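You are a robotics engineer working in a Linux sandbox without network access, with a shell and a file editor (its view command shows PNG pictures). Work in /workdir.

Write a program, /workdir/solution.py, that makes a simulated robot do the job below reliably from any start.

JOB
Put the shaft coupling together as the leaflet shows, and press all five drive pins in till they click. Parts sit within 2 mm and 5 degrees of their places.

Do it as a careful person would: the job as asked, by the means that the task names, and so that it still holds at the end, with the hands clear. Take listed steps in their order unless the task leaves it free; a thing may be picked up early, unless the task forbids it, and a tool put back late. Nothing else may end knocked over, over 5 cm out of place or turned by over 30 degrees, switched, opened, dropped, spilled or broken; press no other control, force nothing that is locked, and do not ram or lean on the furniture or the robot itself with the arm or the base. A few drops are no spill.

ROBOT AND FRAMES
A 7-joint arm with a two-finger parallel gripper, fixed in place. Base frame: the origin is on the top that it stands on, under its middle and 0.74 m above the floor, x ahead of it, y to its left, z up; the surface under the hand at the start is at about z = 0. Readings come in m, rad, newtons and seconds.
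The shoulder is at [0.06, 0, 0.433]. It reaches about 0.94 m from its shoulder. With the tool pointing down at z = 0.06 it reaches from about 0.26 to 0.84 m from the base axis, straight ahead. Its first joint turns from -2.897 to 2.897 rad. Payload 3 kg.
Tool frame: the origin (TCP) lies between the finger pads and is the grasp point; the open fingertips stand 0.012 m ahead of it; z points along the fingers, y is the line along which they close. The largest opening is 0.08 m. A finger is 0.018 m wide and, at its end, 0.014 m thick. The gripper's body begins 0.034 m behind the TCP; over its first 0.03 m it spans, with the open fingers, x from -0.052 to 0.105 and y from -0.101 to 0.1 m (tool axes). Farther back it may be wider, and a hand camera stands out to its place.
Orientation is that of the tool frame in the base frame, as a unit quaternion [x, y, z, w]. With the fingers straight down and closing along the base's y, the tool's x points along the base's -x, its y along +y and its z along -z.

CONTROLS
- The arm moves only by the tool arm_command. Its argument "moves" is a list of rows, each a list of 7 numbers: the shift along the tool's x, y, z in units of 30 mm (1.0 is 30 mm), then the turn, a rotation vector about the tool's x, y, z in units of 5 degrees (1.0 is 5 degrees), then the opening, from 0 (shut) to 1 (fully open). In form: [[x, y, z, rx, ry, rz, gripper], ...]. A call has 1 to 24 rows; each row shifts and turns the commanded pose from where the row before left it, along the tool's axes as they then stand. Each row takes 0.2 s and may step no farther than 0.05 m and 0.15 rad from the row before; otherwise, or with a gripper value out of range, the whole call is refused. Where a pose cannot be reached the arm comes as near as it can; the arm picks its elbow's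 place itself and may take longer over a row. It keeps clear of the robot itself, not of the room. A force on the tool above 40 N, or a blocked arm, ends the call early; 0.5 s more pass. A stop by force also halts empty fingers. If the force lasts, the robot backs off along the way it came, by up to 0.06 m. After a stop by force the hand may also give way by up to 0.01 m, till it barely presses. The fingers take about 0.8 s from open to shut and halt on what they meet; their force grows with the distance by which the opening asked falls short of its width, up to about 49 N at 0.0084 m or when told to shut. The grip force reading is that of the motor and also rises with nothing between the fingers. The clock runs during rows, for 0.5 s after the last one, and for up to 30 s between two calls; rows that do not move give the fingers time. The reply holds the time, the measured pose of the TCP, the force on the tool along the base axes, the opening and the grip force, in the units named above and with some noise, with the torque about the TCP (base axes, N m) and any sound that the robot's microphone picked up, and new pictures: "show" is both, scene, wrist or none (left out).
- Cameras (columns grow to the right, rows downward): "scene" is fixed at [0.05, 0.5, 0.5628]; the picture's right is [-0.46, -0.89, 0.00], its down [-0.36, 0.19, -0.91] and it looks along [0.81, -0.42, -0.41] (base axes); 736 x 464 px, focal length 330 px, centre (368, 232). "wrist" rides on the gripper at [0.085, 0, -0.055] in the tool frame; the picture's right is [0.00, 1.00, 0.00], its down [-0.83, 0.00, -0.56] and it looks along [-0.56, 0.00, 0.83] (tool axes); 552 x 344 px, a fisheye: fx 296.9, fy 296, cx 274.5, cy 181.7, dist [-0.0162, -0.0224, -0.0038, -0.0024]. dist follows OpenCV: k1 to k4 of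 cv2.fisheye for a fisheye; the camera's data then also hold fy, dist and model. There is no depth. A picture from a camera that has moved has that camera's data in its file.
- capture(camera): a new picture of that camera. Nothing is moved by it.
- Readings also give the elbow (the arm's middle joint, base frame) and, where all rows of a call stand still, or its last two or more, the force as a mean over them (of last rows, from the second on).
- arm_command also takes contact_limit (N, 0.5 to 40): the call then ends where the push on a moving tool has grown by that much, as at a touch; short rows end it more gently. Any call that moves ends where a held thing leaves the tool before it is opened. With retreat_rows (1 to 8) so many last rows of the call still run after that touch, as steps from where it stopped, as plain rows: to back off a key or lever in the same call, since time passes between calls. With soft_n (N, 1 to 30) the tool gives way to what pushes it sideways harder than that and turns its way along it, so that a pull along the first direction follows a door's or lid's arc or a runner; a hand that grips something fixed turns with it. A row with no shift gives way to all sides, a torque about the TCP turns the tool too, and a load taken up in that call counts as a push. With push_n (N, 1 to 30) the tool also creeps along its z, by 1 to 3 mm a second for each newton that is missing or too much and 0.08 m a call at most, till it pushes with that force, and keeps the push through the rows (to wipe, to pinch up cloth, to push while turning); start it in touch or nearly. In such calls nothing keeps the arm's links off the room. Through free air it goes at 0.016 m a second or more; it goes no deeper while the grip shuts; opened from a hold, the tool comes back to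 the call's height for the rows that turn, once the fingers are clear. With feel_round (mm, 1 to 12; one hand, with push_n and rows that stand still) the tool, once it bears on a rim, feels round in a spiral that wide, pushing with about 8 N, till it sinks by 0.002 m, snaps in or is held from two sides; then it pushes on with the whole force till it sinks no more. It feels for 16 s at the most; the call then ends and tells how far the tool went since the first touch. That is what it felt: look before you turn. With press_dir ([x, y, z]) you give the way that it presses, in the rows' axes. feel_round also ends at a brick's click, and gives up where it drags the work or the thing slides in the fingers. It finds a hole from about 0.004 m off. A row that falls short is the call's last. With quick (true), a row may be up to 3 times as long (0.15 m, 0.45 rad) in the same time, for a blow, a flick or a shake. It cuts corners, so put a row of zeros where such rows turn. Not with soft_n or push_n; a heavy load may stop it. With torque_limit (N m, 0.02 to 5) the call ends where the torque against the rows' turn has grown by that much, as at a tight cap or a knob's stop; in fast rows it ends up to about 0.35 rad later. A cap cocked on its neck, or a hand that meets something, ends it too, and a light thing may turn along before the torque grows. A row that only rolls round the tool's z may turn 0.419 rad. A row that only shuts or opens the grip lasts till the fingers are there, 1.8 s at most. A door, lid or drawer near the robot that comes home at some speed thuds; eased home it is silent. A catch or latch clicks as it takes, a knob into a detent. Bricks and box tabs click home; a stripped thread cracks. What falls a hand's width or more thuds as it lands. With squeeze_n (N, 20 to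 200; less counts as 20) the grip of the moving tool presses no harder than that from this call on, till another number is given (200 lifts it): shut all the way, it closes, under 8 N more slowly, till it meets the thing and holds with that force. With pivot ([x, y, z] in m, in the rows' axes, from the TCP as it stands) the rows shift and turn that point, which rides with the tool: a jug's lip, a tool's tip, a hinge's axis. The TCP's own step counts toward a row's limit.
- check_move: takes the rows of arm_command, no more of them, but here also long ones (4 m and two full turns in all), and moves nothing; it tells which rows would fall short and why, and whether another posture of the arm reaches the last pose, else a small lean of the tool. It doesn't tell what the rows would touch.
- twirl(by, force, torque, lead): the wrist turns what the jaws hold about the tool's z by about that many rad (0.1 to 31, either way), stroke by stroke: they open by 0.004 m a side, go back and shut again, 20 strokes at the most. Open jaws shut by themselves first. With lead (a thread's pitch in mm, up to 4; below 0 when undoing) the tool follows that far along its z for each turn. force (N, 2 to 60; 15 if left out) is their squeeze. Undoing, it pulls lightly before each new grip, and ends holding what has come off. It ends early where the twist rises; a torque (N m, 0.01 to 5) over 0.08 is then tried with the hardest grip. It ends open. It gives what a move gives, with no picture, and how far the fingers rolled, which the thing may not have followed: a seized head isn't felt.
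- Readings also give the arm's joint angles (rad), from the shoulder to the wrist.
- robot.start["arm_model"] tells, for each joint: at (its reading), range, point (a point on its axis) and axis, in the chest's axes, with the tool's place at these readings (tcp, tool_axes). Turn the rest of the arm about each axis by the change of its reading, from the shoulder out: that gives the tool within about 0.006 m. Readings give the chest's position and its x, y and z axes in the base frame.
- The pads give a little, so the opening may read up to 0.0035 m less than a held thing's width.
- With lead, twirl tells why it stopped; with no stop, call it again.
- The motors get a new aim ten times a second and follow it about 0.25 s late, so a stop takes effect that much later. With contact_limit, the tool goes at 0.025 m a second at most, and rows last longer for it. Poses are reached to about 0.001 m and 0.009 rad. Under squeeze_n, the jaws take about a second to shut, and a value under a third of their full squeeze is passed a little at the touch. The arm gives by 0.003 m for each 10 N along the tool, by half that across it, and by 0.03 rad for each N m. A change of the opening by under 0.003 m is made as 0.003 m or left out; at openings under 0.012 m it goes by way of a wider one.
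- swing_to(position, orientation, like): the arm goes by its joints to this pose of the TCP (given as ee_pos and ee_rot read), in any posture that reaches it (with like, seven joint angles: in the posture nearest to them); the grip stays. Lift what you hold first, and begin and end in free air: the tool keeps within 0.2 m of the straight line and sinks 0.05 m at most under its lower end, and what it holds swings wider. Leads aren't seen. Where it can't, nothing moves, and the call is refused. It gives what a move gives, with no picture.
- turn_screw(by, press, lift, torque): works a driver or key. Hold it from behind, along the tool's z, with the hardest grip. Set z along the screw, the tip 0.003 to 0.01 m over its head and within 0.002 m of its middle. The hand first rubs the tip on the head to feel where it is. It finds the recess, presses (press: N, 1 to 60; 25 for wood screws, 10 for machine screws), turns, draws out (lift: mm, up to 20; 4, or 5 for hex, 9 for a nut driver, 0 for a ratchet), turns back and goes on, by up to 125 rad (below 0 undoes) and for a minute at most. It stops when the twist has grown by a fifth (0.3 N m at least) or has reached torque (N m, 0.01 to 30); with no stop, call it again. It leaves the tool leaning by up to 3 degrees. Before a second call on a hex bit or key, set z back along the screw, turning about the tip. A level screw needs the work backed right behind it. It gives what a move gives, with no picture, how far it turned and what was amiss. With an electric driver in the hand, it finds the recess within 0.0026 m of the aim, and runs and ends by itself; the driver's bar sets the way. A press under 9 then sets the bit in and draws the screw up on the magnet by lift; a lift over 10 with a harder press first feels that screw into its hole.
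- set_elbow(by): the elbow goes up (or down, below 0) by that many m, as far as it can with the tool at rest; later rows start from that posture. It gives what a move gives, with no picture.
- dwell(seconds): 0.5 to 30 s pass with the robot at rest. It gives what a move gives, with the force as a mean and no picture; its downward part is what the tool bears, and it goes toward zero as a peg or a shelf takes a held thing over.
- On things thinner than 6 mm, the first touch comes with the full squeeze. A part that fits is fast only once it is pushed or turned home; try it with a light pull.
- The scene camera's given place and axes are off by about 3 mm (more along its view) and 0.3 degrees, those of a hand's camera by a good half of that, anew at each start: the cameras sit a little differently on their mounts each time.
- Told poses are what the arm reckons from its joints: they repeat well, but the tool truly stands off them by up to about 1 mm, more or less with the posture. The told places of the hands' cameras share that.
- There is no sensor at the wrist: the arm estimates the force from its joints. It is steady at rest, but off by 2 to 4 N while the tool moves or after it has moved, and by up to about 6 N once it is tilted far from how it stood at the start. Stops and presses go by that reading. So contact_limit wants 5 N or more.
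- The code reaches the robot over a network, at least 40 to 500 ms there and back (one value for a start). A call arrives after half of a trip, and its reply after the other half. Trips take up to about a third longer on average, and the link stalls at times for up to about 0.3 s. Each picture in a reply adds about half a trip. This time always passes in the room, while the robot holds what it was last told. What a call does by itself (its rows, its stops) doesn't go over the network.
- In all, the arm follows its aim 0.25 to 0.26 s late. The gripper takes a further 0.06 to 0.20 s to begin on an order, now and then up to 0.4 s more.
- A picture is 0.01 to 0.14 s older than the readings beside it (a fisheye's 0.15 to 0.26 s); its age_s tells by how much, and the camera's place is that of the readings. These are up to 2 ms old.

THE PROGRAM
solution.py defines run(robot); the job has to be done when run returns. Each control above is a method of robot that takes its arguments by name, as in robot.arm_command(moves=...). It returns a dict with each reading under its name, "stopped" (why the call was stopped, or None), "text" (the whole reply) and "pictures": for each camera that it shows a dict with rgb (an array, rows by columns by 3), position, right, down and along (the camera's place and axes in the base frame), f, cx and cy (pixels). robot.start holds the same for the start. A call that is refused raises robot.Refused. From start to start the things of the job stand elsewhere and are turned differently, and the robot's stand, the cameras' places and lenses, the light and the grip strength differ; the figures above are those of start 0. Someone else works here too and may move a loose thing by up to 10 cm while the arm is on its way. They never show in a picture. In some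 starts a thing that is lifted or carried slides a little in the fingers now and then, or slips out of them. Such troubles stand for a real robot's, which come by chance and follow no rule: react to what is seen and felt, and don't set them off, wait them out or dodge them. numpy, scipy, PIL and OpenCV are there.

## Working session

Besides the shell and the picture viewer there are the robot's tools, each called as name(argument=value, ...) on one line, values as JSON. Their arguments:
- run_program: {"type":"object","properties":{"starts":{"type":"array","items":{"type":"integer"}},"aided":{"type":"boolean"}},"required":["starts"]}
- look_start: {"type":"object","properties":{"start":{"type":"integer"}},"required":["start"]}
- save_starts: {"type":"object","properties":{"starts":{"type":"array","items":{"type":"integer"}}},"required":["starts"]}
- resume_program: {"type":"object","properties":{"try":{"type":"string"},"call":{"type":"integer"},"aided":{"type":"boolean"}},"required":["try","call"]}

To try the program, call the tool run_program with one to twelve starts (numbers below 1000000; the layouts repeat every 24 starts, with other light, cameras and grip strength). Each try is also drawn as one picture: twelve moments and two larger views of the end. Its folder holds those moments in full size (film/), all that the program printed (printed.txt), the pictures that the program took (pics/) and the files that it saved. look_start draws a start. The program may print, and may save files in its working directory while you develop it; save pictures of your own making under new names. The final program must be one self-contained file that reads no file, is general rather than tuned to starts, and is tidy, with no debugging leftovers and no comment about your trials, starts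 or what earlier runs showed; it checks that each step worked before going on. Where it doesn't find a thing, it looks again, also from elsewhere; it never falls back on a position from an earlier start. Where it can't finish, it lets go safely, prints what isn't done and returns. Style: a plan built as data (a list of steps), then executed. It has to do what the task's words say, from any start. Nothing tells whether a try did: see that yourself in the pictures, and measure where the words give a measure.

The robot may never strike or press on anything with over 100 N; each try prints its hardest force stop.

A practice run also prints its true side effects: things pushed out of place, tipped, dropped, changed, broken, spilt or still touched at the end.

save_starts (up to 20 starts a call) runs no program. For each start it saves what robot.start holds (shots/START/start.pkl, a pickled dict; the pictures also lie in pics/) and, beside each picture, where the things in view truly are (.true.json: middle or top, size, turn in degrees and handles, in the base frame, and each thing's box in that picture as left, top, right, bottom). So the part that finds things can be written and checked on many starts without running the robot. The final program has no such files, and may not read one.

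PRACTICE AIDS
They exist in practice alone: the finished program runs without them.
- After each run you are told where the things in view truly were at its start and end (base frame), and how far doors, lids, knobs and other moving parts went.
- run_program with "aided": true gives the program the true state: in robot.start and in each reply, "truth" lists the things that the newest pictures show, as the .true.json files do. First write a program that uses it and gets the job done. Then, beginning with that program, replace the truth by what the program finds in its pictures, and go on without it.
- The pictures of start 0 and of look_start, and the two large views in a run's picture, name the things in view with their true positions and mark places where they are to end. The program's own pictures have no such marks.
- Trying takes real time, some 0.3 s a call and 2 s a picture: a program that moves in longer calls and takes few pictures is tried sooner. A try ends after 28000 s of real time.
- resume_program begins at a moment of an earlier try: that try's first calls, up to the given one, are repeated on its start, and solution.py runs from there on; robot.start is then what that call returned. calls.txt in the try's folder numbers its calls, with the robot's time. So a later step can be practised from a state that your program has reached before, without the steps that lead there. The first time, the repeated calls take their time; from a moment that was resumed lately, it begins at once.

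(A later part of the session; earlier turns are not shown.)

```bash
cd /workdir; cat src/10_shapes.py src/20_view.py
```

```text
"""Assembles the pin-and-bush shaft coupling in the order of its leaflet.

The wrist camera maps the bench and then measures every part, and the hole it goes into, by
fitting the part's outline to the edges in a close picture. A small planner chooses grips and arm
postures that keep clear of everything on the map. Pins lie flat, so they are picked with the hand
leaning one way and set into a hole with it leaning the other way. Units: metres, radians, newtons.
"""
from contextlib import suppress
from dataclasses import dataclass, field, replace
from itertools import product

import cv2
import numpy as np
from scipy.spatial.distance import cdist
from scipy.spatial.transform import Rotation

DEG = np.pi / 180
UP = np.array([0.0, 0.0, 1.0])


class Setback(Exception):
    """A step didn't work out; it may be tried again after a new look."""


class Refusal(Setback):
    """The robot wouldn't take a call, and nothing moved."""


class Impasse(Setback):
    """There is no way to a posture from where the arm is."""


# ---------------------------------------------------------------------------------------------
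# Poses (4 x 4 matrices, or stacks of them)
# ---------------------------------------------------------------------------------------------

def shift(x=0.0, y=0.0, z=0.0):
    x, y, z = np.broadcast_arrays(x, y, z)
    pose = np.tile(np.eye(4), x.shape + (1, 1))
    pose[..., :3, 3] = np.stack([x, y, z], -1)
    return pose


def turn(axis, angle):
    """Rotation about the x (0), y (1) or z (2) axis."""
    angle = np.asarray(angle, float)
    pose = np.tile(np.eye(4), angle.shape + (1, 1))
    i, j = (axis + 1) % 3, (axis + 2) % 3
    pose[..., i, i] = pose[..., j, j] = np.cos(angle)
    pose[..., j, i], pose[..., i, j] = np.sin(angle), -np.sin(angle)
    return pose


def spot(x, y, yaw, z=0.0):
    return shift(x, y, z) @ turn(2, yaw)


def apply(pose, points):
    return np.asarray(points) @ np.swapaxes(pose[..., :3, :3], -1, -2) + pose[..., None, :3, 3]


def inverse(pose):
    return np.linalg.inv(pose)


def nudge(pose, change, about):
    """The pose, turned about a point by change[3:] and then shifted by change[:3]."""
    motion = np.eye(4)
    motion[:3, :3] = Rotation.from_rotvec(change[3:]).as_matrix()
    motion[:3, 3] = about + change[:3] - motion[:3, :3] @ about
    return motion @ pose


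def heading(vector):
    return np.arctan2(vector[..., 1], vector[..., 0])


def wrap(angle, period=2 * np.pi):
    return (angle + period / 2) % period - period / 2


def ring(radius, z, count, phase=0.0, centre=(0.0, 0.0)):
    angle = phase + np.arange(count) * 2 * np.pi / count
    return np.stack([centre[0] + radius * np.cos(angle), centre[1] + radius * np.sin(angle),
                     np.full(count, z)], -1)


def lattice(xs, ys, zs):
    return np.array(list(product(xs, ys, zs)), float)


# ---------------------------------------------------------------------------------------------
# Shapes. A part's origin is the middle of its lower end (a pin's tip) and z runs along its axis.
# The x axis of a coupling half points at its keyway.
# ---------------------------------------------------------------------------------------------

@dataclass
class Shape:
    drums: list = field(default_factory=list)   # stacked cylinders: (radius, from z, to z, chamfers)
    boxes: list = field(default_factory=list)   # (low corner, high corner)
    holes: list = field(default_factory=list)   # mouths: (x, y, z, radius, +1 facing up or -1 down)
    sink: float = 0.0                           # how far below its mouth a hole's edge shows
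    slope: float = 0.0                          # of the axis, when the part lies on the bench
    lying_z: float = 0.0                        # height of the origin then

    @property
    def length(self):
        return self.drums[-1][2] if self.drums else self.boxes[0][1][2]

    def skin(self, count=16):
        """Points that span the shape."""
        rings = [ring(r, z, count) for r, z0, z1, _ in self.drums for z in (z0, z1)]
        return np.vstack(rings + [lattice(*np.linspace(low, high, 5).T) for low, high in self.boxes])


BOLT_CIRCLE = ring(0.040, 0.0, 5)[:, :2]
BLOCK_HOLES = np.stack([np.arange(-2, 3) * 0.052, np.zeros(5)], -1)
STEEL_TOP, POCKET_FLOOR, COLLAR_TOP, SPIGOT, FLANGE, BLOCK_TOP = 0.046, 0.030, 0.050, 0.018, 0.012, 0.026
LEAFLET_HALF_WIDTH, LEAFLET_HEIGHT, LEAFLET_RUN, LEAFLET_DEPTH = 0.21, 0.265, 0.150, 0.193

SHAPES = {
    "steel": Shape(drums=[(0.030, 0.0, 0.0265, (0.0, 0.0)), (0.056, 0.0265, STEEL_TOP, (0.0003, 0.0003))], sink=0.0008,
                   holes=[(0, 0, STEEL_TOP, 0.0142, 1)] + [(x, y, STEEL_TOP, 0.01145, 1) for x, y in BOLT_CIRCLE]),
    "alloy": Shape(drums=[(0.056, 0.0, FLANGE, (0.0007, 0.0007)), (0.0231, FLANGE, 0.0382, (0.0, 0.0007))], sink=0.0004,
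                   holes=[(0, 0, 0.0382, 0.0141, 1)] + [(x, y, FLANGE, 0.0062, 1) for x, y in BOLT_CIRCLE]),
    "plug": Shape(drums=[(0.014, 0.0, 0.018, (0.0013, 0.0)), (0.0208, 0.018, 0.022, (0.0003, 0.0003)),
                         (0.014, 0.022, 0.040, (0.0, 0.0013))], slope=0.38, lying_z=0.0125),
    "bush": Shape(drums=[(0.0109, 0.0, 0.0201, (0.0013, 0.0013))], sink=0.0011, lying_z=0.011,
                  holes=[(0, 0, 0.0201, 0.0061, 1), (0, 0, 0.0, 0.0061, -1)]),
    "pin": Shape(drums=[(0.0058, 0.0, 0.032, (0.0016, 0.0)), (0.0087, 0.032, 0.043, (0.0004, 0.0007))],
                 slope=0.098, lying_z=0.0057),
    "block": Shape(boxes=[((-0.136, -0.032, 0.0), (0.136, 0.032, BLOCK_TOP))],
                   holes=[(x, y, BLOCK_TOP, 0.0065, 1) for x, y in BLOCK_HOLES]),
}
STAND = Shape(boxes=[((-0.19, -0.145, 0.068), (0.152, 0.222, 0.10))])
LEAFLET_SKIN = np.array([[x, y * LEAFLET_HALF_WIDTH, z] for y in np.linspace(-1, 1, 9) for x, z in
                         [(0, 0), (LEAFLET_RUN / 2, LEAFLET_HEIGHT / 2), (LEAFLET_RUN, LEAFLET_HEIGHT),
                          (LEAFLET_DEPTH, 0)]])


def laid_down(kind):
    """Pose of a lying part in the frame of its spot: its middle over the origin, its top end towards +x."""
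    shape = SHAPES[kind]
    return shift(-shape.length / 2 * np.cos(shape.slope), 0, shape.lying_z) @ turn(1, np.pi / 2 - shape.slope)


@dataclass(eq=False)
class Thing:
    kind: str
    pose: np.ndarray
    slot: "Slot" = None     # what it sits in; None if it is loose
    done: bool = False
    floor: float = 0.0      # height of what it has fallen on

    @property
    def host(self):
        return self.slot.host if self.slot else None

    @property
    def shape(self):
        return SHAPES[self.kind]

    @property
    def middle(self):
        return self.pose[:3, 3] + self.pose[:3, 2] * self.shape.length / 2

    @property
    def lying(self):
        return abs(self.pose[2, 2]) < 0.7

    @property
    def leaning(self):
        return self.lying and abs(self.pose[2, 2] - np.sin(self.shape.slope)) > 0.1

    @property
    def on_its_head(self):
        return self.pose[2, 2] <= -0.7

    @property
    def yaw(self):
        return heading(self.pose[:3, 2 if self.lying else 0])

    def rests(self):
        """Poses in which it may have come to rest about here; it may lean into a hole, a pin also on a neighbour."""
        here, rise = shift(*self.middle[:2], self.floor), -0.012 if self.floor else 0.020
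        yaws = np.arange(0, {"bush": 180, "alloy": 0}.get(self.kind, 360), 20) * DEG
        leans = np.array([0, -25, 25] if self.floor or self.kind == "pin" else [0]) * DEG
        lying = [here @ spot(0, 0, yaw, rise * abs(lean)) @ turn(1, lean) @ laid_down(self.kind)
                 for yaw, lean in product(yaws, leans)]
        upright = shift(z=self.shape.length) @ turn(0, np.pi) if self.kind == "pin" else turn(2, self.yaw)
        return lying + [here @ upright]


def shadowed(shape, eye, points, grow):
    """Which points the shape hides from the eye (all in the shape's frame)."""
    rays = points - eye
    rays = np.where(np.abs(rays) < 1e-9, 1e-9, rays)
    hidden = np.zeros(len(points), bool)
    for radius, z0, z1, chamfers in shape.drums:
        slim = grow - (max(chamfers) if grow < 0 else 0)
        a, b = (rays[:, :2] ** 2).sum(1), rays[:, :2] @ eye[:2]
        root = b * b - a * (eye[:2] @ eye[:2] - (radius + slim) ** 2)
        span = np.sqrt(np.maximum(root, 0))
        ends = np.sort(np.stack([z0 - grow - eye[2], z1 + grow - eye[2]])[:, None] / rays[:, 2], 0)
        enter, leave = np.maximum((-b - span) / a, ends[0]), np.minimum((-b + span) / a, ends[1])
        hidden |= (root > 0) & (np.maximum(enter, 0) < np.minimum(leave, 1))
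    for low, high in shape.boxes:
        ends = np.sort(np.stack([np.array(low) - grow - eye, np.array(high) + grow - eye])[:, None] / rays, 0)
        hidden |= np.maximum(ends[0].max(1), 0) < np.minimum(ends[1].min(1), 1)
    return hidden


def outline(shape, eye):
    """Points and tangents of the silhouette and the holes' mouths, seen from the eye (shape's frame)."""
    points, tangents = [], []

    def add_rim(radius, z, centre, wanted):
        count = int(np.clip(radius * 4000, 28, 120))
        rim, outward = ring(radius, z, count, centre=centre), ring(1.0, 0.0, count)
        keep = wanted(((eye - rim) * outward).sum(1), eye[2] - z)
        points.append(rim[keep])
        tangents.append(np.cross(UP, outward[keep]))

    for radius, z0, z1, chamfers in shape.drums:
        for z, sign, chamfer in ((z0, -1, chamfers[0]), (z1, 1, chamfers[1])):
            if chamfer:
                add_rim(radius - chamfer, z, (0, 0), lambda out, up: sign * up * (out + sign * up) < 0)
                add_rim(radius, z - sign * chamfer, (0, 0), lambda out, up: out * (out + sign * up) < 0)
        distance = np.hypot(*eye[:2])
        if distance > radius * 1.3:
            heights = np.arange(z0 + 0.002, z1 - 0.0015, 0.0015)
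            for angle in heading(eye) + np.array([-1, 1]) * np.arccos(radius / distance):
                points.append(lattice([radius * np.cos(angle)], [radius * np.sin(angle)], heights).reshape(-1, 3))
                tangents.append(np.tile(UP, (len(heights), 1)))
    outer = sum(map(len, points))
    for x, y, z, radius, facing in shape.holes:
        add_rim(radius, z, (x, y), lambda out, up: np.full(len(out), facing * up > 0.012))
    points, tangents = np.vstack(points), np.vstack(tangents)
    seen = ~shadowed(shape, eye, points, -0.0002)
    points[outer:, 2] -= np.copysign(shape.sink, eye[2])
    return points[seen], tangents[seen]


# ---------------------------------------------------------------------------------------------
# Pictures
# ---------------------------------------------------------------------------------------------

def log_colour(rgb):
    """Redness, yellowness and brightness, as logarithms: exposure and colour cast only offset them."""
    red, green, blue = np.moveaxis(np.log(cv2.GaussianBlur(rgb.astype(np.float32), (0, 0), 1.0) + 3), -1, 0)
    return np.stack([red - green, green - blue, green], -1)


def wood_colour(pictures):
    """The bench top's redness and yellowness: the commonest warm colour."""
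    colours = np.vstack([log_colour(p["rgb"])[::3, ::3, :2].reshape(-1, 2) for p in pictures])
    warm = colours[(colours[:, 0] > 0.05) & (colours[:, 1] > 0.25)]
    return np.median(warm if len(warm) else colours, 0)


def ramp(values, off, on):
    return np.clip((values - off) / (on - off), 0, 1).astype(np.float32)


def sample(image, pixels):
    """The image's values at any array of pixel positions."""
    flat = np.asarray(pixels, np.float32).reshape(-1, 2)
    padded = np.zeros((-(-max(len(flat), 1) // 512) * 512, 2), np.float32)
    padded[:len(flat)] = flat
    values = cv2.remap(image, padded.reshape(-1, 512, 2), None, cv2.INTER_LINEAR)
    return values.reshape((-1,) + image.shape[2:])[:len(flat)].reshape(pixels.shape[:-1] + image.shape[2:])


class View:
    """A wrist picture with its camera model and its pixels sorted into colour classes."""

    def __init__(self, picture, tool, opening, wood, mount_error):
        self.tool, self.rgb = tool, picture["rgb"]
        left, _, right = np.linalg.svd(np.array([picture["right"], picture["down"], picture["along"]]).T)
        self.told = shift(*picture["position"])
        self.told[:3, :3] = left @ right
        self.focal = np.array([picture["f"], picture.get("fy", picture["f"])])
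        self.centre = np.array([picture["cx"], picture["cy"]])
        self.bend = np.append(np.array(picture["dist"])[::-1], 1.0)
        self.remount(mount_error)

        red, yellow, bright = np.moveaxis(log_colour(self.rgb) - np.append(wood, 0), -1, 0)
        woody = ramp(np.abs(red), 0.13, 0.08) * ramp(np.abs(yellow), 0.24, 0.15)
        bright = bright - np.median(bright[woody > 0.5] if (woody > 0.5).mean() > 0.02 else bright)
        grey, dark = ramp(yellow, -0.15, -0.28), ramp(bright, -0.40, -0.70)
        self.brightness = bright.astype(np.float32)
        self.classes = {
            "wood": woody * ramp(bright, -1.0, -0.7),
            "grey": grey,
            "pale": grey * ramp(bright, -0.15, 0.05),
            "dull": grey * ramp(bright, 0.20, 0.0),
            "black": dark * ramp(yellow, 0.02, -0.12) * ramp(red, 0.12, 0.02),
            "bore": dark * ramp(yellow, -0.18, -0.06),
            "orange": ramp(red, 0.07, 0.15) * ramp(yellow, 0.0, 0.08),
            "brass": ramp(yellow, 0.12, 0.22) * ramp(red - 0.3 * yellow, 0.13, 0.07),
        }
        mix = np.array([[0.4, 1.0, 0.5], [0.5, -1.0, 0.5], [0.1, 0.0, -1.0]], np.float32)
        self.contrast = self.rgb.astype(np.float32) @ mix / np.float32(np.median(self.rgb[..., 1]) + 10)

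        rows, columns = np.indices(bright.shape)
        self.pixels = np.stack([columns, rows], -1).astype(float)
        self.clear = (np.linalg.norm((self.pixels - self.centre) / self.focal, axis=-1) < 0.97).astype(np.float32)
        self.clear[:2] = self.clear[-2:] = self.clear[:, :2] = self.clear[:, -2:] = 0
        for side in (-1, 1):
            for xs, ys, zs in (((-0.0095, 0.0095), (-0.0005, 0.0145), (-0.011, 0.012)),
                               ((-0.011, 0.012), (0.004, 0.029), (-0.045, -0.009))):
                self.cover(self.clear, apply(tool, lattice(xs, side * (opening / 2 + np.array(ys)), zs)), 2)

    def remount(self, mount_error):
        """Allow for the way the camera sits on its mount (a shift and a turn, in the tool's axes)."""
        told = inverse(self.tool) @ self.told
        self.pose = self.tool @ nudge(told, mount_error, told[:3, 3])
        self.eye = self.pose[:3, 3]

    def project(self, points):
        local = (points - self.eye) @ self.pose[:3, :3]
        aside = np.hypot(local[..., 0], local[..., 1]) + 1e-12
        angle = np.arctan2(aside, local[..., 2])
        scale = angle * np.polyval(self.bend, np.minimum(angle, 1.1) ** 2) / aside
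        return local[..., :2] * scale[..., None] * self.focal + self.centre

    def on_plane(self, pixels, z):
        """Where the pixels' rays meet the level plane at height z."""
        offset = (pixels - self.centre) / self.focal
        bent = np.linalg.norm(offset, axis=-1, keepdims=True) + 1e-12
        angle = bent
        for _ in range(6):
            angle = bent / np.polyval(self.bend, np.minimum(angle, 1.1) ** 2)
        rays = np.concatenate([offset * np.sin(angle) / bent, np.cos(angle)], -1) @ self.pose[:3, :3].T
        return self.eye + rays * (z - self.eye[2]) / np.minimum(rays[..., 2:], -1e-3)

    def cover(self, mask, points, margin):
        """Blank, in the mask, the patch that these points span."""
        ahead = (points - self.eye) @ self.pose[:3, 2] > 0
        if ahead.sum() >= 3:
            hull = cv2.convexHull(np.round(self.project(points[ahead])).astype(np.int32))
            cv2.fillConvexPoly(mask, hull, 0)
            cv2.polylines(mask, [hull], True, 0, 2 * margin)
```

```bash
cd /workdir; cat src/70_job.py | head -420
```

```text
# ---------------------------------------------------------------------------------------------
# The job
# ---------------------------------------------------------------------------------------------

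SURVEY_HEIGHT = 0.33
SURVEY_ROUNDS = [   # azimuth (degrees), reach and lean (degrees); the second round only if something is missing
    [(-40, 0.62, 24), (0, 0.62, 24), (40, 0.62, 24), (80, 0.62, 24), (90, 0.32, 34), (30, 0.32, 34), (-30, 0.32, 34)],
    [(-85, 0.40, 24), (-70, 0.66, 10), (-20, 0.68, 5), (20, 0.68, 5), (60, 0.68, 5), (110, 0.66, 10), (125, 0.42, 24)],
]
LOOKS = [   # for close views: cost, distance from the TCP to the thing, lean (degrees)
    (0.0, 0.085, 0), (0.6, 0.085, 17), (1.2, 0.085, 34), (0.5, 0.085, -15),
    (2.0, 0.125, 0), (2.4, 0.125, 25), (2.8, 0.125, 45), (3.2, 0.125, -30),
]
LOW_LOOKS = np.array([  # tool poses for seeing under the flange, the best first
    shift(reach, 0, height) @ pointing(lean * DEG)
    for reach, height, lean in [(0.11, 0.065, -20), (0.11, 0.060, -8), (0.14, 0.080, -12), (0.11, 0.060, 2)]])
PROBES = [  # sideways offsets to try, per look at the hole
    np.vstack([np.zeros((1, 3)), ring(0.0014, 0, 4)]),
    np.vstack([np.zeros((1, 3)), ring(0.0020, 0, 4, 45 * DEG), ring(0.0030, 0, 4)]),
]
TOUCH_N, INSERT_N, NUDGE_N, SHOVE_N, PRESS_N = 12, 10, 18, 32, 37
FOUND, LIKELY, CERTAIN = 0.4, 0.6, 0.8  # shares of a thing's outline that show where they are expected
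TOPPLING = shift(z=0.004) @ turn(1, 40 * DEG)   # how to let go of an upright pin so that it ends lying


class Job:
    def __init__(self, robot):
        self.arm, self.bench = Arm(robot), Bench()
        self.planner = Planner(self.bench, self.arm)
        self.wood, self.mount_error = None, np.zeros(6)
        self.steel = None
        self.held = self.grip = None
        self.pressed = []
        self.surveys, self.shots = 0, []

    @property
    def top(self):
        """The upper half of what is assembled so far."""
        return next((alloy for alloy in self.bench.all("alloy") if alloy.slot), self.steel)

    # --- Getting about -----------------------------------------------------------------------

    def swing_along(self, start, end, longest):
        """Swing in stretches short enough to stay on the way that was checked, and shorter if the robot refuses."""
        stops = np.linspace(start, end, int(np.abs(end - start).max() / longest) + 2)
        for before, joints in zip(stops, stops[1:]):
            try:
                self.arm.swing(self.planner.kinematics.forward(joints[None])[0][0], joints)
            except Refusal:
                if longest < 0.5:
                    raise
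                self.swing_along(before, joints, min(np.abs(joints - before).max() / 2.5, 0.4))

    def travel(self, end):
        load = None if self.held is None else load_spheres(self.held, self.grip)
        for _ in range(4):
            with suppress(Refusal):
                for via in self.planner.way(end, load, self.held):
                    self.swing_along(self.arm.joints, via, 1.1)
                return
            self.planner.refused.append(np.array([self.arm.joints, via]))
        raise Impasse("the robot finds no way there")

    def hover(self, stance):
        try:
            self.travel(stance.joints)
        except Impasse:
            self.planner.barred.append(stance.work)
            raise
        self.require_reached(stance, stance.hover, 0.006)

    def require_reached(self, stance, pose, tolerance):
        distance, angle = gap(self.arm.tool, pose)
        if distance > tolerance or angle > 4 * DEG:
            self.planner.barred.append(stance.work)
            raise Setback(f"the arm stays {distance * 1000:.0f} mm short of a pose")

    def lower(self, pose, heights):
        """Come down on a pose in stages, each of which corrects the sideways error of the one before."""
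        for height in heights:
            self.arm.glide(shift(z=height) @ pose, contact_limit=TOUCH_N)

    def withdraw(self, lift):
        start = self.arm.tool
        self.arm.glide(shift(z=lift) @ start, stride=0.008)
        self.arm.glide(hovering(start, lift))

    # --- Looking -----------------------------------------------------------------------------

    def view(self):
        picture = self.arm.picture()
        if self.held is not None:
            self.held.pose = self.arm.tool @ inverse(self.grip.pose)
        return View(picture, self.arm.tool, self.arm.opening, self.wood, self.mount_error)

    def survey(self):
        """Map the bench from high up, each time from slightly different places."""
        self.arm.set_jaws(FULL_OPENING)
        if not self.surveys:
            self.arm.glide(shift(z=max(SURVEY_HEIGHT + 0.01 - self.arm.tool[2, 3], 0)) @ self.arm.tool)
        swerve, thorough, self.shots = (0, 12, -12)[self.surveys % 3], self.surveys % 3 == 2, []
        self.surveys += 1
        for stations in SURVEY_ROUNDS:
            for azimuth, reach, lean in stations:
                tool = (shift(0.06) @ turn(2, (azimuth + swerve) * DEG) @ spot(reach, 0, np.pi, SURVEY_HEIGHT)
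                        @ pointing(lean * DEG))[None]
                joints, cost = self.planner.postures(tool, tool)
                if cost[0] < np.inf:
                    with suppress(Impasse):
                        self.travel(joints[0])
                        self.shots.append((self.arm.picture(), self.arm.tool, self.arm.opening))
            if not self.shots:
                raise Setback("no way up to look over the bench")
            self.wood = wood_colour([shot[0] for shot in self.shots])
            self.read_map()
            if self.steel and not thorough and not any(map(self.missing, HANDLING)):
                return
        if self.steel is None:
            raise Setback("the steel half isn't in sight")

    def missing(self, kind):
        return (HANDLING[kind].count if kind in HANDLING else 1) - len(self.bench.all(kind))

    def overview(self):
        return Search([View(*shot, self.wood, self.mount_error) for shot in self.shots])

    def read_map(self):
        """Find everything anew in the pictures of the last survey, except what sits in the coupling."""
        bench, search = self.bench, self.overview()
        bench.inland = bench_map(search)
        bench.things = bench.riders(self.steel) if self.steel else []

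        def find(pattern, most=1):
            # Dark patches on tall things can pass for pins.
            tall = bench.posts[(bench.posts[:, 2] > 0.1) & (pattern.kind == "pin"), :2]
            return search.find(pattern, most, lambda at: (map_lookup(bench.inland, at) > 0.02)
                               & (cdist(at, tall) > 0.045).all(1))

        bench.leaflet = next(iter(find(PATTERNS["leaflet"])), None)
        for pose in find(PATTERNS["alloy"].raised(COLLAR_TOP) if bench.all("alloy") else PATTERNS["steel"]):
            if self.steel is None:
                self.steel = Thing("steel", shift(*pose[:2, 3]))
                bench.things.append(self.steel)
            moved = (pose - self.steel.pose)[:2, 3]
            if np.linalg.norm(moved) > 0.007:
                bench.relocate(self.steel, shift(*moved) @ self.steel.pose)
        for thing in bench.things:
            search.blank(apply(thing.pose, thing.shape.skin()), 2)
        for name in ("alloy", "block", "plug", "bush", "pin", "lying plug", "lying bush"):
            kind = PATTERNS[name].kind
            bench.things += [Thing(kind, pose) for pose in find(PATTERNS[name], self.missing(kind))]
        bench.posts = np.zeros((0, 3))
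        posts = clutter(search, bench.inland)
        bench.posts = posts[bench.distance(posts * [1, 1, 0] + 0.03 * UP) > 0.012]

    def search_on_top_of(self, stand, kind):
        """Look for parts of a kind that have landed on the coupling or the block."""
        level, search = stand.pose[2, 3] + stand.shape.holes[-1][2], self.overview()
        for thing in self.bench.all(kind):
            search.blank(apply(thing.pose, thing.shape.skin()))

        def over_stand(places):
            below = np.column_stack([places, np.full(len(places), level - 0.005)])
            return distance_to(stand.shape, apply(inverse(stand.pose), below)) < 0

        for pattern in PATTERNS.values():
            if pattern.kind == kind:
                poses = search.find(pattern.raised(level), self.missing(kind), over_stand)
                self.bench.things += [Thing(kind, pose, floor=level) for pose in poses]

    def look_down_on(self, thing, count):
        """Close views of a thing from as many different sides."""
        self.arm.set_jaws(FULL_OPENING)
        height = max(rider.pose[2, 3] + rider.shape.length for rider in self.bench.riders(thing))
        top = shift(*thing.pose[:2, 3], height)
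        rated = []
        for cost, back, tilt in LOOKS:
            works = top @ SPINS @ pointing(tilt * DEG) @ shift(z=HOVER - back)
            sight = apply(works @ shift(z=-HOVER), np.linspace([0.085, 0, -0.055], [0.02, 0, back - 0.035], 6))
            stances = self.planner.stances(works[self.bench.distance(sight).min(1) > 0.02], 0.0, FULL_OPENING)
            rated += [(stance.cost + cost, stance) for stance in stances]
        if not rated:
            raise Setback(f"no way to look at the {thing.kind}")
        views = []

        def rating(option):
            apart = min((gap(option[1].hover, view.tool)[1] for view in views), default=0.0)
            return option[0] - 2 * min(apart, 1.9) + 0.03 * np.abs(option[1].joints - self.arm.joints).sum()

        for _ in range(count):
            self.hover(min(rated, key=rating)[1])
            views.append(self.view())
        return views

    def look_under(self):
        """Views from low down, all round the steel half."""
        self.arm.set_jaws(FULL_OPENING)
        body, views = np.vstack([finger_spheres(FULL_OPENING), HAND_SPHERES]), []
        for azimuth in np.arange(0, 360, 45) + 15 * (self.surveys % 3):
            tools = spot(*self.steel.pose[:2, 3], azimuth * DEG) @ LOW_LOOKS
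            joints, cost = self.planner.postures(tools, tools)
            usable = (cost < 4.0) & (self.bench.room(tools, body)[0] > 0.015)
            if usable.any():
                with suppress(Impasse):
                    self.travel(joints[usable.argmax()])
                    views.append(self.view())
        return views

    def best_fit(self, thing, views, guesses, reach, twist):
        """The best (pose, support) from guesses that may be shifted by reach and turned by twist."""
        def refined(trial):
            spin = twist * (trial.lying or trial.kind in ("steel", "alloy", "block"))
            sink, lean = (0.003, 8 * DEG) if thing.floor or trial.leaning else (0.0005, 0.0)
            return fit(trial, views, self.bench.but(thing), [reach / 2, reach / 2, sink, lean, lean, spin / 2],
                       search=[reach, reach, 0, 0, 0, spin])

        return max((refined(replace(thing, pose=guess)) for guess in guesses), key=lambda result: result[1])

    def fit_level(self, thing, views, reach, twist, guess=None):
        """The pose of a thing that rests as before, but may be shifted by reach and turned by twist."""
        pose, support = self.best_fit(thing, views, [thing.pose if guess is None else guess], reach, twist)
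        if support < FOUND:
            raise Setback(f"the {thing.kind} isn't where it was")
        return pose

    def fit_half(self, half, views):
        """The pose of a coupling half whose turn isn't known, to a fifth of a turn."""
        return self.fit_level(half, views, 0.012, 8 * DEG, half.pose @ turn(2, bolt_circle_turn(half, views)))

    def turn_to_keyway(self, half, views):
        angle = keyway(half, views)
        if angle is None:
            raise Setback(f"the keyway of the {half.kind} half doesn't show clearly")
        half.pose = half.pose @ turn(2, angle)

    def study_steel(self):
        """Measure the steel half from three sides, which also tells how the camera sits on its mount."""
        steel = self.steel
        views = self.look_down_on(steel, 3)
        steel.pose = self.fit_half(steel, views[:1])
        seen_at = np.concatenate([self.fit_level(steel, [view], 0.012, 3 * DEG)[:2, 3] for view in views])
        rows = np.vstack([np.hstack([np.eye(2), -view.tool[:2, :2]]) for view in views])
        x, y, *error = np.linalg.solve(rows.T @ rows + np.diag([0, 0, 0.05, 0.05]), rows.T @ seen_at)
        steel.pose = spot(x, y, steel.yaw)
        self.mount_error[:2] += error
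        for view in views:
            view.remount(self.mount_error)
        steel.pose, support = fit(steel, views, self.bench.but(steel), [0.005, 0.005, 0, 0, 0, 2 * DEG],
                                  mount_error=self.mount_error)
        if support < FOUND:
            self.mount_error[:] = 0
            raise Setback("the pictures of the steel half don't agree")
        self.turn_to_keyway(steel, views)
        self.read_map()

    def spot_anew(self, thing, view):
        """Where a thing's colours show on the bench near its last known place; else that place."""
        search = Search([view])
        for other in self.bench.but(thing):
            search.blank(apply(other.pose, other.shape.skin()))
        name = "lying " + thing.kind if thing.lying and thing.kind != "pin" else thing.kind
        finds = search.find(PATTERNS[name], 2, lambda at: np.linalg.norm(at - thing.middle[:2], axis=1) < 0.12)
        pose = min(finds, key=lambda pose: gap(pose, thing.pose)[0], default=thing.pose)
        return pose if thing.lying else spot(*pose[:2, 3], thing.yaw)

    def fit_loose(self, thing, view):
        """The pose of a loose thing, which may have been moved or rest in another way than was thought."""
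        spotted = thing if thing.floor else replace(thing, pose=self.spot_anew(thing, view))
        guesses = [spotted.pose, thing.pose]
        if thing.lying:     # a half hidden part may have been found end for end
            guesses.append(nudge(spotted.pose, np.append(np.zeros(3), np.pi * UP), spotted.middle))
        pose, support = self.best_fit(thing, [view], guesses, 0.006, 8 * DEG)
        if support < CERTAIN:
            other = self.best_fit(thing, [view], guesses + spotted.rests(), 0.012, 10 * DEG)
            if other[1] > max(support + 0.1, LIKELY):
                pose, support = other
        if support < (LIKELY if thing.floor else FOUND):
            raise Setback(f"the {thing.kind} isn't where it was")
        if thing.kind == "bush" and pose[:3, 2] @ (thing.pose[:3, 2] + 5 * UP) < 0:
            return pose @ shift(z=thing.shape.length) @ turn(0, np.pi)     # its ends are alike
        return pose

    def fit_seated(self, thing, view, needs=FOUND):
        """The pose of a thing that should be in its slot, where it may lean or stand proud."""
        lean = {"pin": 4, "alloy": 1}.get(thing.kind, 2) * DEG
        twist = 3 * DEG * (thing.kind == "alloy")
        pose, support = fit(thing, [view], self.bench.but(thing), [0.001, 0.001, 0.003, lean, lean, twist],
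                            search=[0.002, 0.002, 0.008, 0, 0, twist])
        if support < needs or not shows_top(replace(thing, pose=pose), view):
            raise Setback(f"the {thing.kind} doesn't show in its place")
        return pose

    def locate(self, thing, view):
        thing.pose = self.fit_seated(thing, view) if thing.slot else self.fit_loose(thing, view)

    def measure_grip(self, view):
        """Allow for how the held part really sits between the pads, in case it has slid."""
        thing, axes = self.held, view.tool[:3, :3]
        lean, twist = (2 if thing.kind == "pin" else 0.7) * DEG, 2 * DEG * (thing.kind == "alloy")
        steady = fit(thing, [view], [], [0.0007, 0.0008, 0.001, 0, lean, twist], axes, search=[0, 0.002, 0, 0, 0, 0])
        slid = fit(thing, [view], [], [0.003, 0.0008, 0.004, 0, 5 * DEG, twist], axes,
                   search=[0.008, 0.002, 0.008, 0, 15 * DEG, twist])
        thing.pose, support = slid if slid[1] > steady[1] + 0.25 else steady
        if support < FOUND:
            raise Setback(f"the {thing.kind} doesn't show between the fingers")
        self.grip.pose = inverse(thing.pose) @ view.tool

    # --- Handling ----------------------------------------------------------------------------

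    def holding(self):
        return -0.004 < self.arm.opening - self.grip.width < 0.003

    def require_held(self):
        if not self.holding():
            raise Setback(f"the {self.held.kind} isn't between the fingers")

    def pick(self, transfer):
        """Pick the thing up; False if things turn out to lie otherwise, which calls for a new plan."""
        thing, grip = transfer.thing, transfer.grip
        self.arm.set_jaws(grip.opening)
        self.hover(transfer.pick)
        view = self.view()
        self.locate(thing, view)
        work = thing.pose @ grip.pose
        for other in self.bench.but(thing):
            if other.slot is None and distance_to(other.shape, apply(inverse(other.pose), [work[:3, 3]]))[0] < 0.05:
                with suppress(Setback):
                    self.bench.relocate(other, self.fit_level(other, [view], 0.004, 2 * DEG))
        distance, angle = gap(work, transfer.pick.work)
        room = self.bench.room(work, finger_spheres(grip.opening), thing)[0]
        if distance > 0.005 or angle > 8 * DEG or room < -0.0015:
            return False
        self.lower(work, (max(transfer.pick.lift, 0.02), 0.005, 0.0))
        self.require_reached(transfer.pick, work, 0.003)
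        miss = inverse(work) @ self.arm.tool
        self.arm.set_jaws(0.0)
        self.held, self.grip = thing, replace(grip, pose=grip.pose @ shift(miss[0, 3], 0, miss[2, 3]))
        thing.slot, thing.done, thing.floor = None, False, 0.0
        self.require_held()
        self.withdraw(transfer.pick.lift)
        return True

    def draw_out(self, thing):
        """Have a close look at a thing that can't be lifted where it is, and drag it into the open if that is so."""
        self.locate(thing, self.look_down_on(thing, 1)[0])
        if self.planner.awkwardness(thing) < np.inf:
            return
        stance, hold, opening = self.planner.drag(thing)
        self.arm.set_jaws(opening)
        self.hover(stance)
        self.lower(stance.work, (0.02, 0.005, 0.0))
        self.arm.move(hold, stride=0.004, contact_limit=TOUCH_N)
        self.arm.set_jaws(0.0)
        in_hand = inverse(self.arm.tool) @ thing.pose
        self.arm.move(stance.work, stride=0.004, contact_limit=NUDGE_N)
        thing.pose = self.arm.tool @ in_hand
        self.arm.set_jaws(opening)
        if thing.on_its_head:   # a finger pushes it over
            self.arm.glide(shift(z=0.025) @ self.arm.tool, stride=0.008)
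            self.arm.move(self.arm.tool @ shift(y=opening / 2 + 0.012), stride=0.004, contact_limit=TOUCH_N)
            thing.pose = spot(*self.arm.tool[:2, 3], heading(-hold[:3, 1])) @ laid_down(thing.kind)
        self.withdraw(stance.lift)

    def under_flange(self, thing):
        x, y, z = thing.middle - self.steel.pose[:3, 3]
        return np.hypot(x, y) < 0.06 and z < 0.02

    def uncover(self, kind):
        """Look under the flange for a part of this kind, and push the coupling off it; False if none shows there."""
        views = self.look_down_on(self.steel, 1)
        self.bench.relocate(self.top, self.fit_level(self.top, views, 0.012, 8 * DEG))
        known = [thing for thing in self.bench.things if not self.under_flange(thing) or thing.kind != kind]
        pose = find_under_flange(kind, views + self.look_under(), self.steel, known)
        if pose is None:
            return False
        self.bench.things = known + [Thing(kind, pose)]
        stance, end, step = self.planner.shove(self.steel, self.bench.things[-1])
        self.arm.set_jaws(SHOVE_OPENING)
        self.hover(stance)
        self.lower(stance.work, (stance.lift, 0.0))
        stuck = self.arm.move(end, stride=0.003, contact_limit=SHOVE_N)
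        self.bench.relocate(self.steel, step @ self.steel.pose)
        self.arm.glide(shift(*-0.3 * step[:3, 3]) @ self.arm.tool, stride=0.004)
        self.withdraw(stance.lift)
        if stuck:
            raise Setback("the coupling doesn't slide")
        self.bench.relocate(self.top, self.fit_half(self.top, self.look_down_on(self.steel, 1)))
        return True

    def insert(self, work, way_in, lift, offsets):
        """Lead the held part into its slot, trying beside the aim if it lands on the rim."""
        self.lower(work, [lift])
        for offset in apply(turn(2, heading(work[:3, 1])), offsets):
            aim = shift(*offset) @ work
            self.arm.glide(shift(z=way_in + 0.006) @ aim, stride=0.005)
            self.lower(aim, [way_in + 0.0025])
            self.arm.move(aim, stride=0.0015, contact_limit=INSERT_N)
            self.require_held()
            if self.arm.tool[2, 3] - aim[2, 3] < HANDLING[self.held.kind].short:
                return True
            self.arm.glide(shift(z=0.004) @ self.arm.tool, stride=0.004)
        self.arm.glide(shift(z=lift) @ work)
        return False

    def mate(self, stance, slot, spin):
        """Measure both the held part and its host, and bring them together."""
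        aside = HANDLING[self.held.kind].aside
        for look, offsets in enumerate(PROBES):
            if aside or look:
                self.arm.glide(hovering(stance.work, stance.lift, aside))
            view = self.view()
            self.require_held()
            self.measure_grip(view)
            self.bench.relocate(slot.host, self.fit_level(slot.host, [view], 0.007, 4 * DEG))
            if self.insert(release_pose(slot, spin, self.grip), entry(slot, self.grip), stance.lift, offsets):
                return
        raise Setback(f"the {self.held.kind} doesn't go in")
```

```bash
cd /workdir; tail -n +421 src/70_job.py
```

```text
    def place(self, stance, slot, spin):
        self.hover(stance)
        if slot.host is None:
            self.lower(stance.work, [stance.lift])
            self.arm.move(shift(z=0.0007) @ stance.work, stride=0.002, contact_limit=INSERT_N)
            self.require_held()
        else:
            self.mate(stance, slot, spin)
        self.arm.set_jaws(self.grip.width + 0.010)
        self.held.pose, self.held.slot = slot.pose @ spin, slot if slot.host else None
        self.held = None
        self.withdraw(stance.lift)

    def bear_down(self, work, force):
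        """Push with a growing force, which is then kept up, till the work pose is reached; False if it isn't."""
        clicks, push = self.arm.clicks, 0.0
        for _ in range(45):
            push = self.arm.sink(np.clip((force - push) * 0.00015, -0.001, 0.003))
            clicked = self.arm.clicks > clicks
            arrived = self.arm.tool[2, 3] - work[2, 3] < (0.004 if clicked else 0.002)
            if push is None or arrived and push > force * (0.4 if clicked else 0.7):
                break
        return arrived

    def push_down(self, thing, seat, force):
        """Push a thing down with the shut fingertips; returns whether it got to its seat."""
        self.arm.set_jaws(0.0)
        top, lift = shift(*seat[:3, 3] + thing.shape.length * UP), thing.pose[2, 3] - seat[2, 3] + 0.008
        rated = [(stance.cost + 3 * abs(tilt), stance) for tilt in np.array([0, 12, -12, 25, -22, 35]) * DEG
                 for stance in self.planner.stances(
                     top @ SPINS @ pointing(tilt) @ shift(0.009 * np.sign(tilt), 0, -0.012), lift, 0.0, thing)]
        if not rated:
            raise Setback(f"no way to reach the top of the {thing.kind}")
        stance = min(rated, key=lambda pair: pair[0] + 0.05 * np.abs(pair[1].joints - self.arm.joints).sum())[1]
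        self.hover(stance)
        host = self.fit_level(thing.host, [self.view()], 0.004, 3 * DEG)
        work = shift(*(host - thing.host.pose)[:2, 3]) @ stance.work
        self.bench.relocate(thing.host, host)
        for _ in range(3):
            self.lower(work, (lift, lift - 0.004))
            seated = self.bear_down(work, force)
            self.arm.glide(shift(z=lift) @ self.arm.tool, stride=0.008)
            if seated:
                thing.pose = shift(z=seat[2, 3] - thing.slot.pose[2, 3]) @ thing.slot.pose
                break
        else:
            self.planner.barred.append(stance.work)
        self.arm.glide(stance.hover)
        return seated

    # --- Steps -------------------------------------------------------------------------------

    def open_slots(self, kind):
        if kind == "bush":
            slots = [Slot(shift(x, y, POCKET_FLOOR), self.steel, hole, STEEL_TOP - POCKET_FLOOR)
                     for hole, (x, y) in enumerate(BOLT_CIRCLE)]
        elif kind == "pin":
            slots = [Slot(shift(x, y, PIN_LOOSE), self.top, hole, FLANGE - PIN_LOOSE, HUB_LIFT)
                     for hole, (x, y) in enumerate(BOLT_CIRCLE)]
        else:
            slots = [Slot(shift(z=STEEL_TOP - SPIGOT if kind == "plug" else COLLAR_TOP), self.steel, 0, SPIGOT)]
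        taken = [thing.slot.hole for thing in self.bench.all(kind) if thing.done]
        return [slot for slot in slots if slot.hole not in taken]

    def hardest_first(self, slots):
        """Pin holes in the order of filling: those that a leaning hand reaches well stay free the longest."""
        pin = Thing("pin", laid_down("pin"))
        rated = self.planner.places(pin, standing_grips(pin)[0][1], slots)
        return sorted(slots, key=lambda slot: -min((s.cost for s, at, _ in rated if at is slot), default=np.inf))

    def make_room(self):
        """Move away the pins that would be hard to get at beside the finished coupling."""
        later = Planner(self.bench.plus(Thing("alloy", self.open_slots("alloy")[0].pose)), self.arm)
        for pin in self.bench.all("pin"):
            for _ in range(3):
                awkward = later.awkwardness(pin) if gap(pin.pose, self.steel.pose)[0] < 0.25 else 0.0
                if awkward < 3.5 or awkward < self.planner.awkwardness(pin) + 1.0:
                    break
                transfer = self.planner.transfer([pin], self.planner.stopovers(pin, lying=True))
                if transfer is not None and self.pick(transfer):
                    self.place(transfer.place, transfer.slot, transfer.spin)

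    def seat(self, kind, count):
        """Bring parts of this kind into their places until so many are there."""
        for _ in range(10):
            waiting = [thing for thing in self.bench.all(kind) if not thing.done]
            if len(self.bench.all(kind)) - len(waiting) >= count:
                return
            if kind in ("bush", "pin") and all(map(self.under_flange, waiting)) and self.uncover(kind):
                continue
            if not waiting:
                raise Setback(f"no {kind} in sight")
            goals, halfway = self.open_slots(kind), []
            if kind == "pin":
                waiting = [pin for pin in waiting if pin.slot] or waiting
                goal, *halfway = self.hardest_first(goals)
                goals = [goal]
            if kind == "alloy":
                views = self.look_down_on(waiting[0], 1)
                waiting[0].pose = self.fit_half(waiting[0], views)
                self.turn_to_keyway(waiting[0], views)
            transfer = self.planner.next_transfer(waiting, goals, halfway)
            if transfer is None:
                if self.planner.awkwardness(waiting[0]) < np.inf or waiting[0].slot:
                    raise Setback(f"no way to take a {kind} to its place")
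                self.draw_out(waiting[0])
            elif self.pick(transfer):
                self.place(transfer.place, transfer.slot, transfer.spin)
                if transfer.slot in goals:
                    self.check_seat(transfer.thing, self.view())
        raise Setback(f"the {kind} doesn't get to its place")

    def check_seat(self, thing, view):
        """Count the thing as done if it sits as it should, or a push gets it there; else it will be set again."""
        seat, pose = thing.pose, self.fit_seated(thing, view)
        if thing.kind == "alloy":
            yaw = heading(pose[:3, 0])
            thing.done = gap(pose, seat)[0] < 0.002 and abs(wrap(yaw - thing.yaw)) < 1.2 * DEG
            thing.pose = spot(*pose[:2, 3], yaw, seat[2, 3]) if thing.done else pose
        elif thing.kind != "pin" and pose[2, 3] - seat[2, 3] > 0.003:
            thing.pose = pose
            thing.done = self.push_down(thing, seat, NUDGE_N)
        else:
            thing.done = True

    def press(self, count):
        """Press pins home until so many have clicked."""
        while len(self.pressed) < count:
            self.seat("pin", len(self.pressed) + 1)
            pin = next(pin for pin in self.bench.all("pin") if pin.done and pin not in self.pressed)
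            if not self.push_down(pin, shift(z=PIN_HOME - PIN_LOOSE) @ pin.slot.pose, PRESS_N):
                raise Setback("the pin doesn't click home")
            self.pressed.append(pin)

    def move_clear(self):
        self.look_down_on(self.steel, 1)
        self.arm.glide(shift(z=0.08) @ self.arm.tool)

    # --- When a step fails -------------------------------------------------------------------

    def let_go(self):
        """Get the hand off the work, and set down whatever it holds on a free spot."""
        if self.held is not None and not self.holding():
            self.arm.set_jaws(self.grip.opening)
            self.held = None
        thing = self.held
        self.arm.move(shift(z=0.03) @ self.arm.tool, stride=0.008)
        if thing is not None:
            thing.pose = self.arm.tool @ inverse(self.grip.pose)
            upright, lying = np.eye(4), laid_down(thing.kind)
            for rest in {"alloy": [upright], "pin": [lying, TOPPLING]}.get(thing.kind, [upright, lying]):
                options = self.planner.places(thing, self.grip, self.planner.bench_slots(thing, rest))
                if options:
                    self.place(*options[0])
                    return
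            raise Setback(f"no place to set the {thing.kind} down")

    def take_stock(self, kind, views):
        """See afresh which of the open slots for a kind hold a part."""
        self.bench.things = [t for t in self.bench.things if t.kind != kind or t.done or t.slot is None]
        stock = []
        for slot in self.open_slots(kind):
            thing = Thing(kind, slot.pose, slot)
            for view in views if all(shows_top(thing, view) for view in views) else []:
                with suppress(Setback):
                    self.fit_seated(thing, view, LIKELY)
                    stock.append(thing)
                    break
        self.bench.things += stock
        return stock

    def recover(self):
        """Put down what is held, and find out anew where everything is."""
        self.let_go()
        self.survey()
        views = self.look_down_on(self.steel, 2)
        due = next(kind for kind in HANDLING if kind == "pin" or self.open_slots(kind))
        if due != "alloy" or not self.take_stock(due, views):
            self.bench.relocate(self.top, self.fit_half(self.top, views))
        stock = self.take_stock(due, views)
        self.read_map()
        for stand in [self.top] + self.bench.all("block"):
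            self.search_on_top_of(stand, due)
        for thing in stock if due in ("bush", "plug") else []:
            self.check_seat(thing, views[-1])


@dataclass
class Step:
    words: str
    action: callable
    arguments: tuple = ()


PLAN = [
    Step("map the bench", Job.survey),
    Step("measure the steel half and its keyway", Job.study_steel),
    Step("move away pins that the coupling would hem in", Job.make_room),
    *[Step(f"put bush {n} into a pocket", Job.seat, ("bush", n)) for n in range(1, 6)],
    Step("put the plug into the bore", Job.seat, ("plug", 1)),
    Step("put the alloy half on, keyway over keyway", Job.seat, ("alloy", 1)),
    *[step for n in range(1, 6) for step in (Step(f"set pin {n} into its hole", Job.seat, ("pin", n)),
                                             Step(f"press pin {n} till it clicks", Job.press, (n,)))],
    Step("move clear", Job.move_clear),
]
ATTEMPTS = 9


def carry_out(job, step):
    for attempt in range(ATTEMPTS):
        try:
            if attempt:
                job.recover()
            step.action(job, *step.arguments)
            return True
        except Setback as setback:
            print(f"{step.words}: {setback}")
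    return False


def run(robot):
    job = Job(robot)
    for index, step in enumerate(PLAN):
        if not carry_out(job, step):
            with suppress(Setback):
                job.let_go()
                job.arm.glide(shift(z=0.08) @ job.arm.tool)
            print("Not done: " + "; ".join(step.words for step in PLAN[index:]))
            return
    print("The coupling is assembled and all five pins have clicked.")
```

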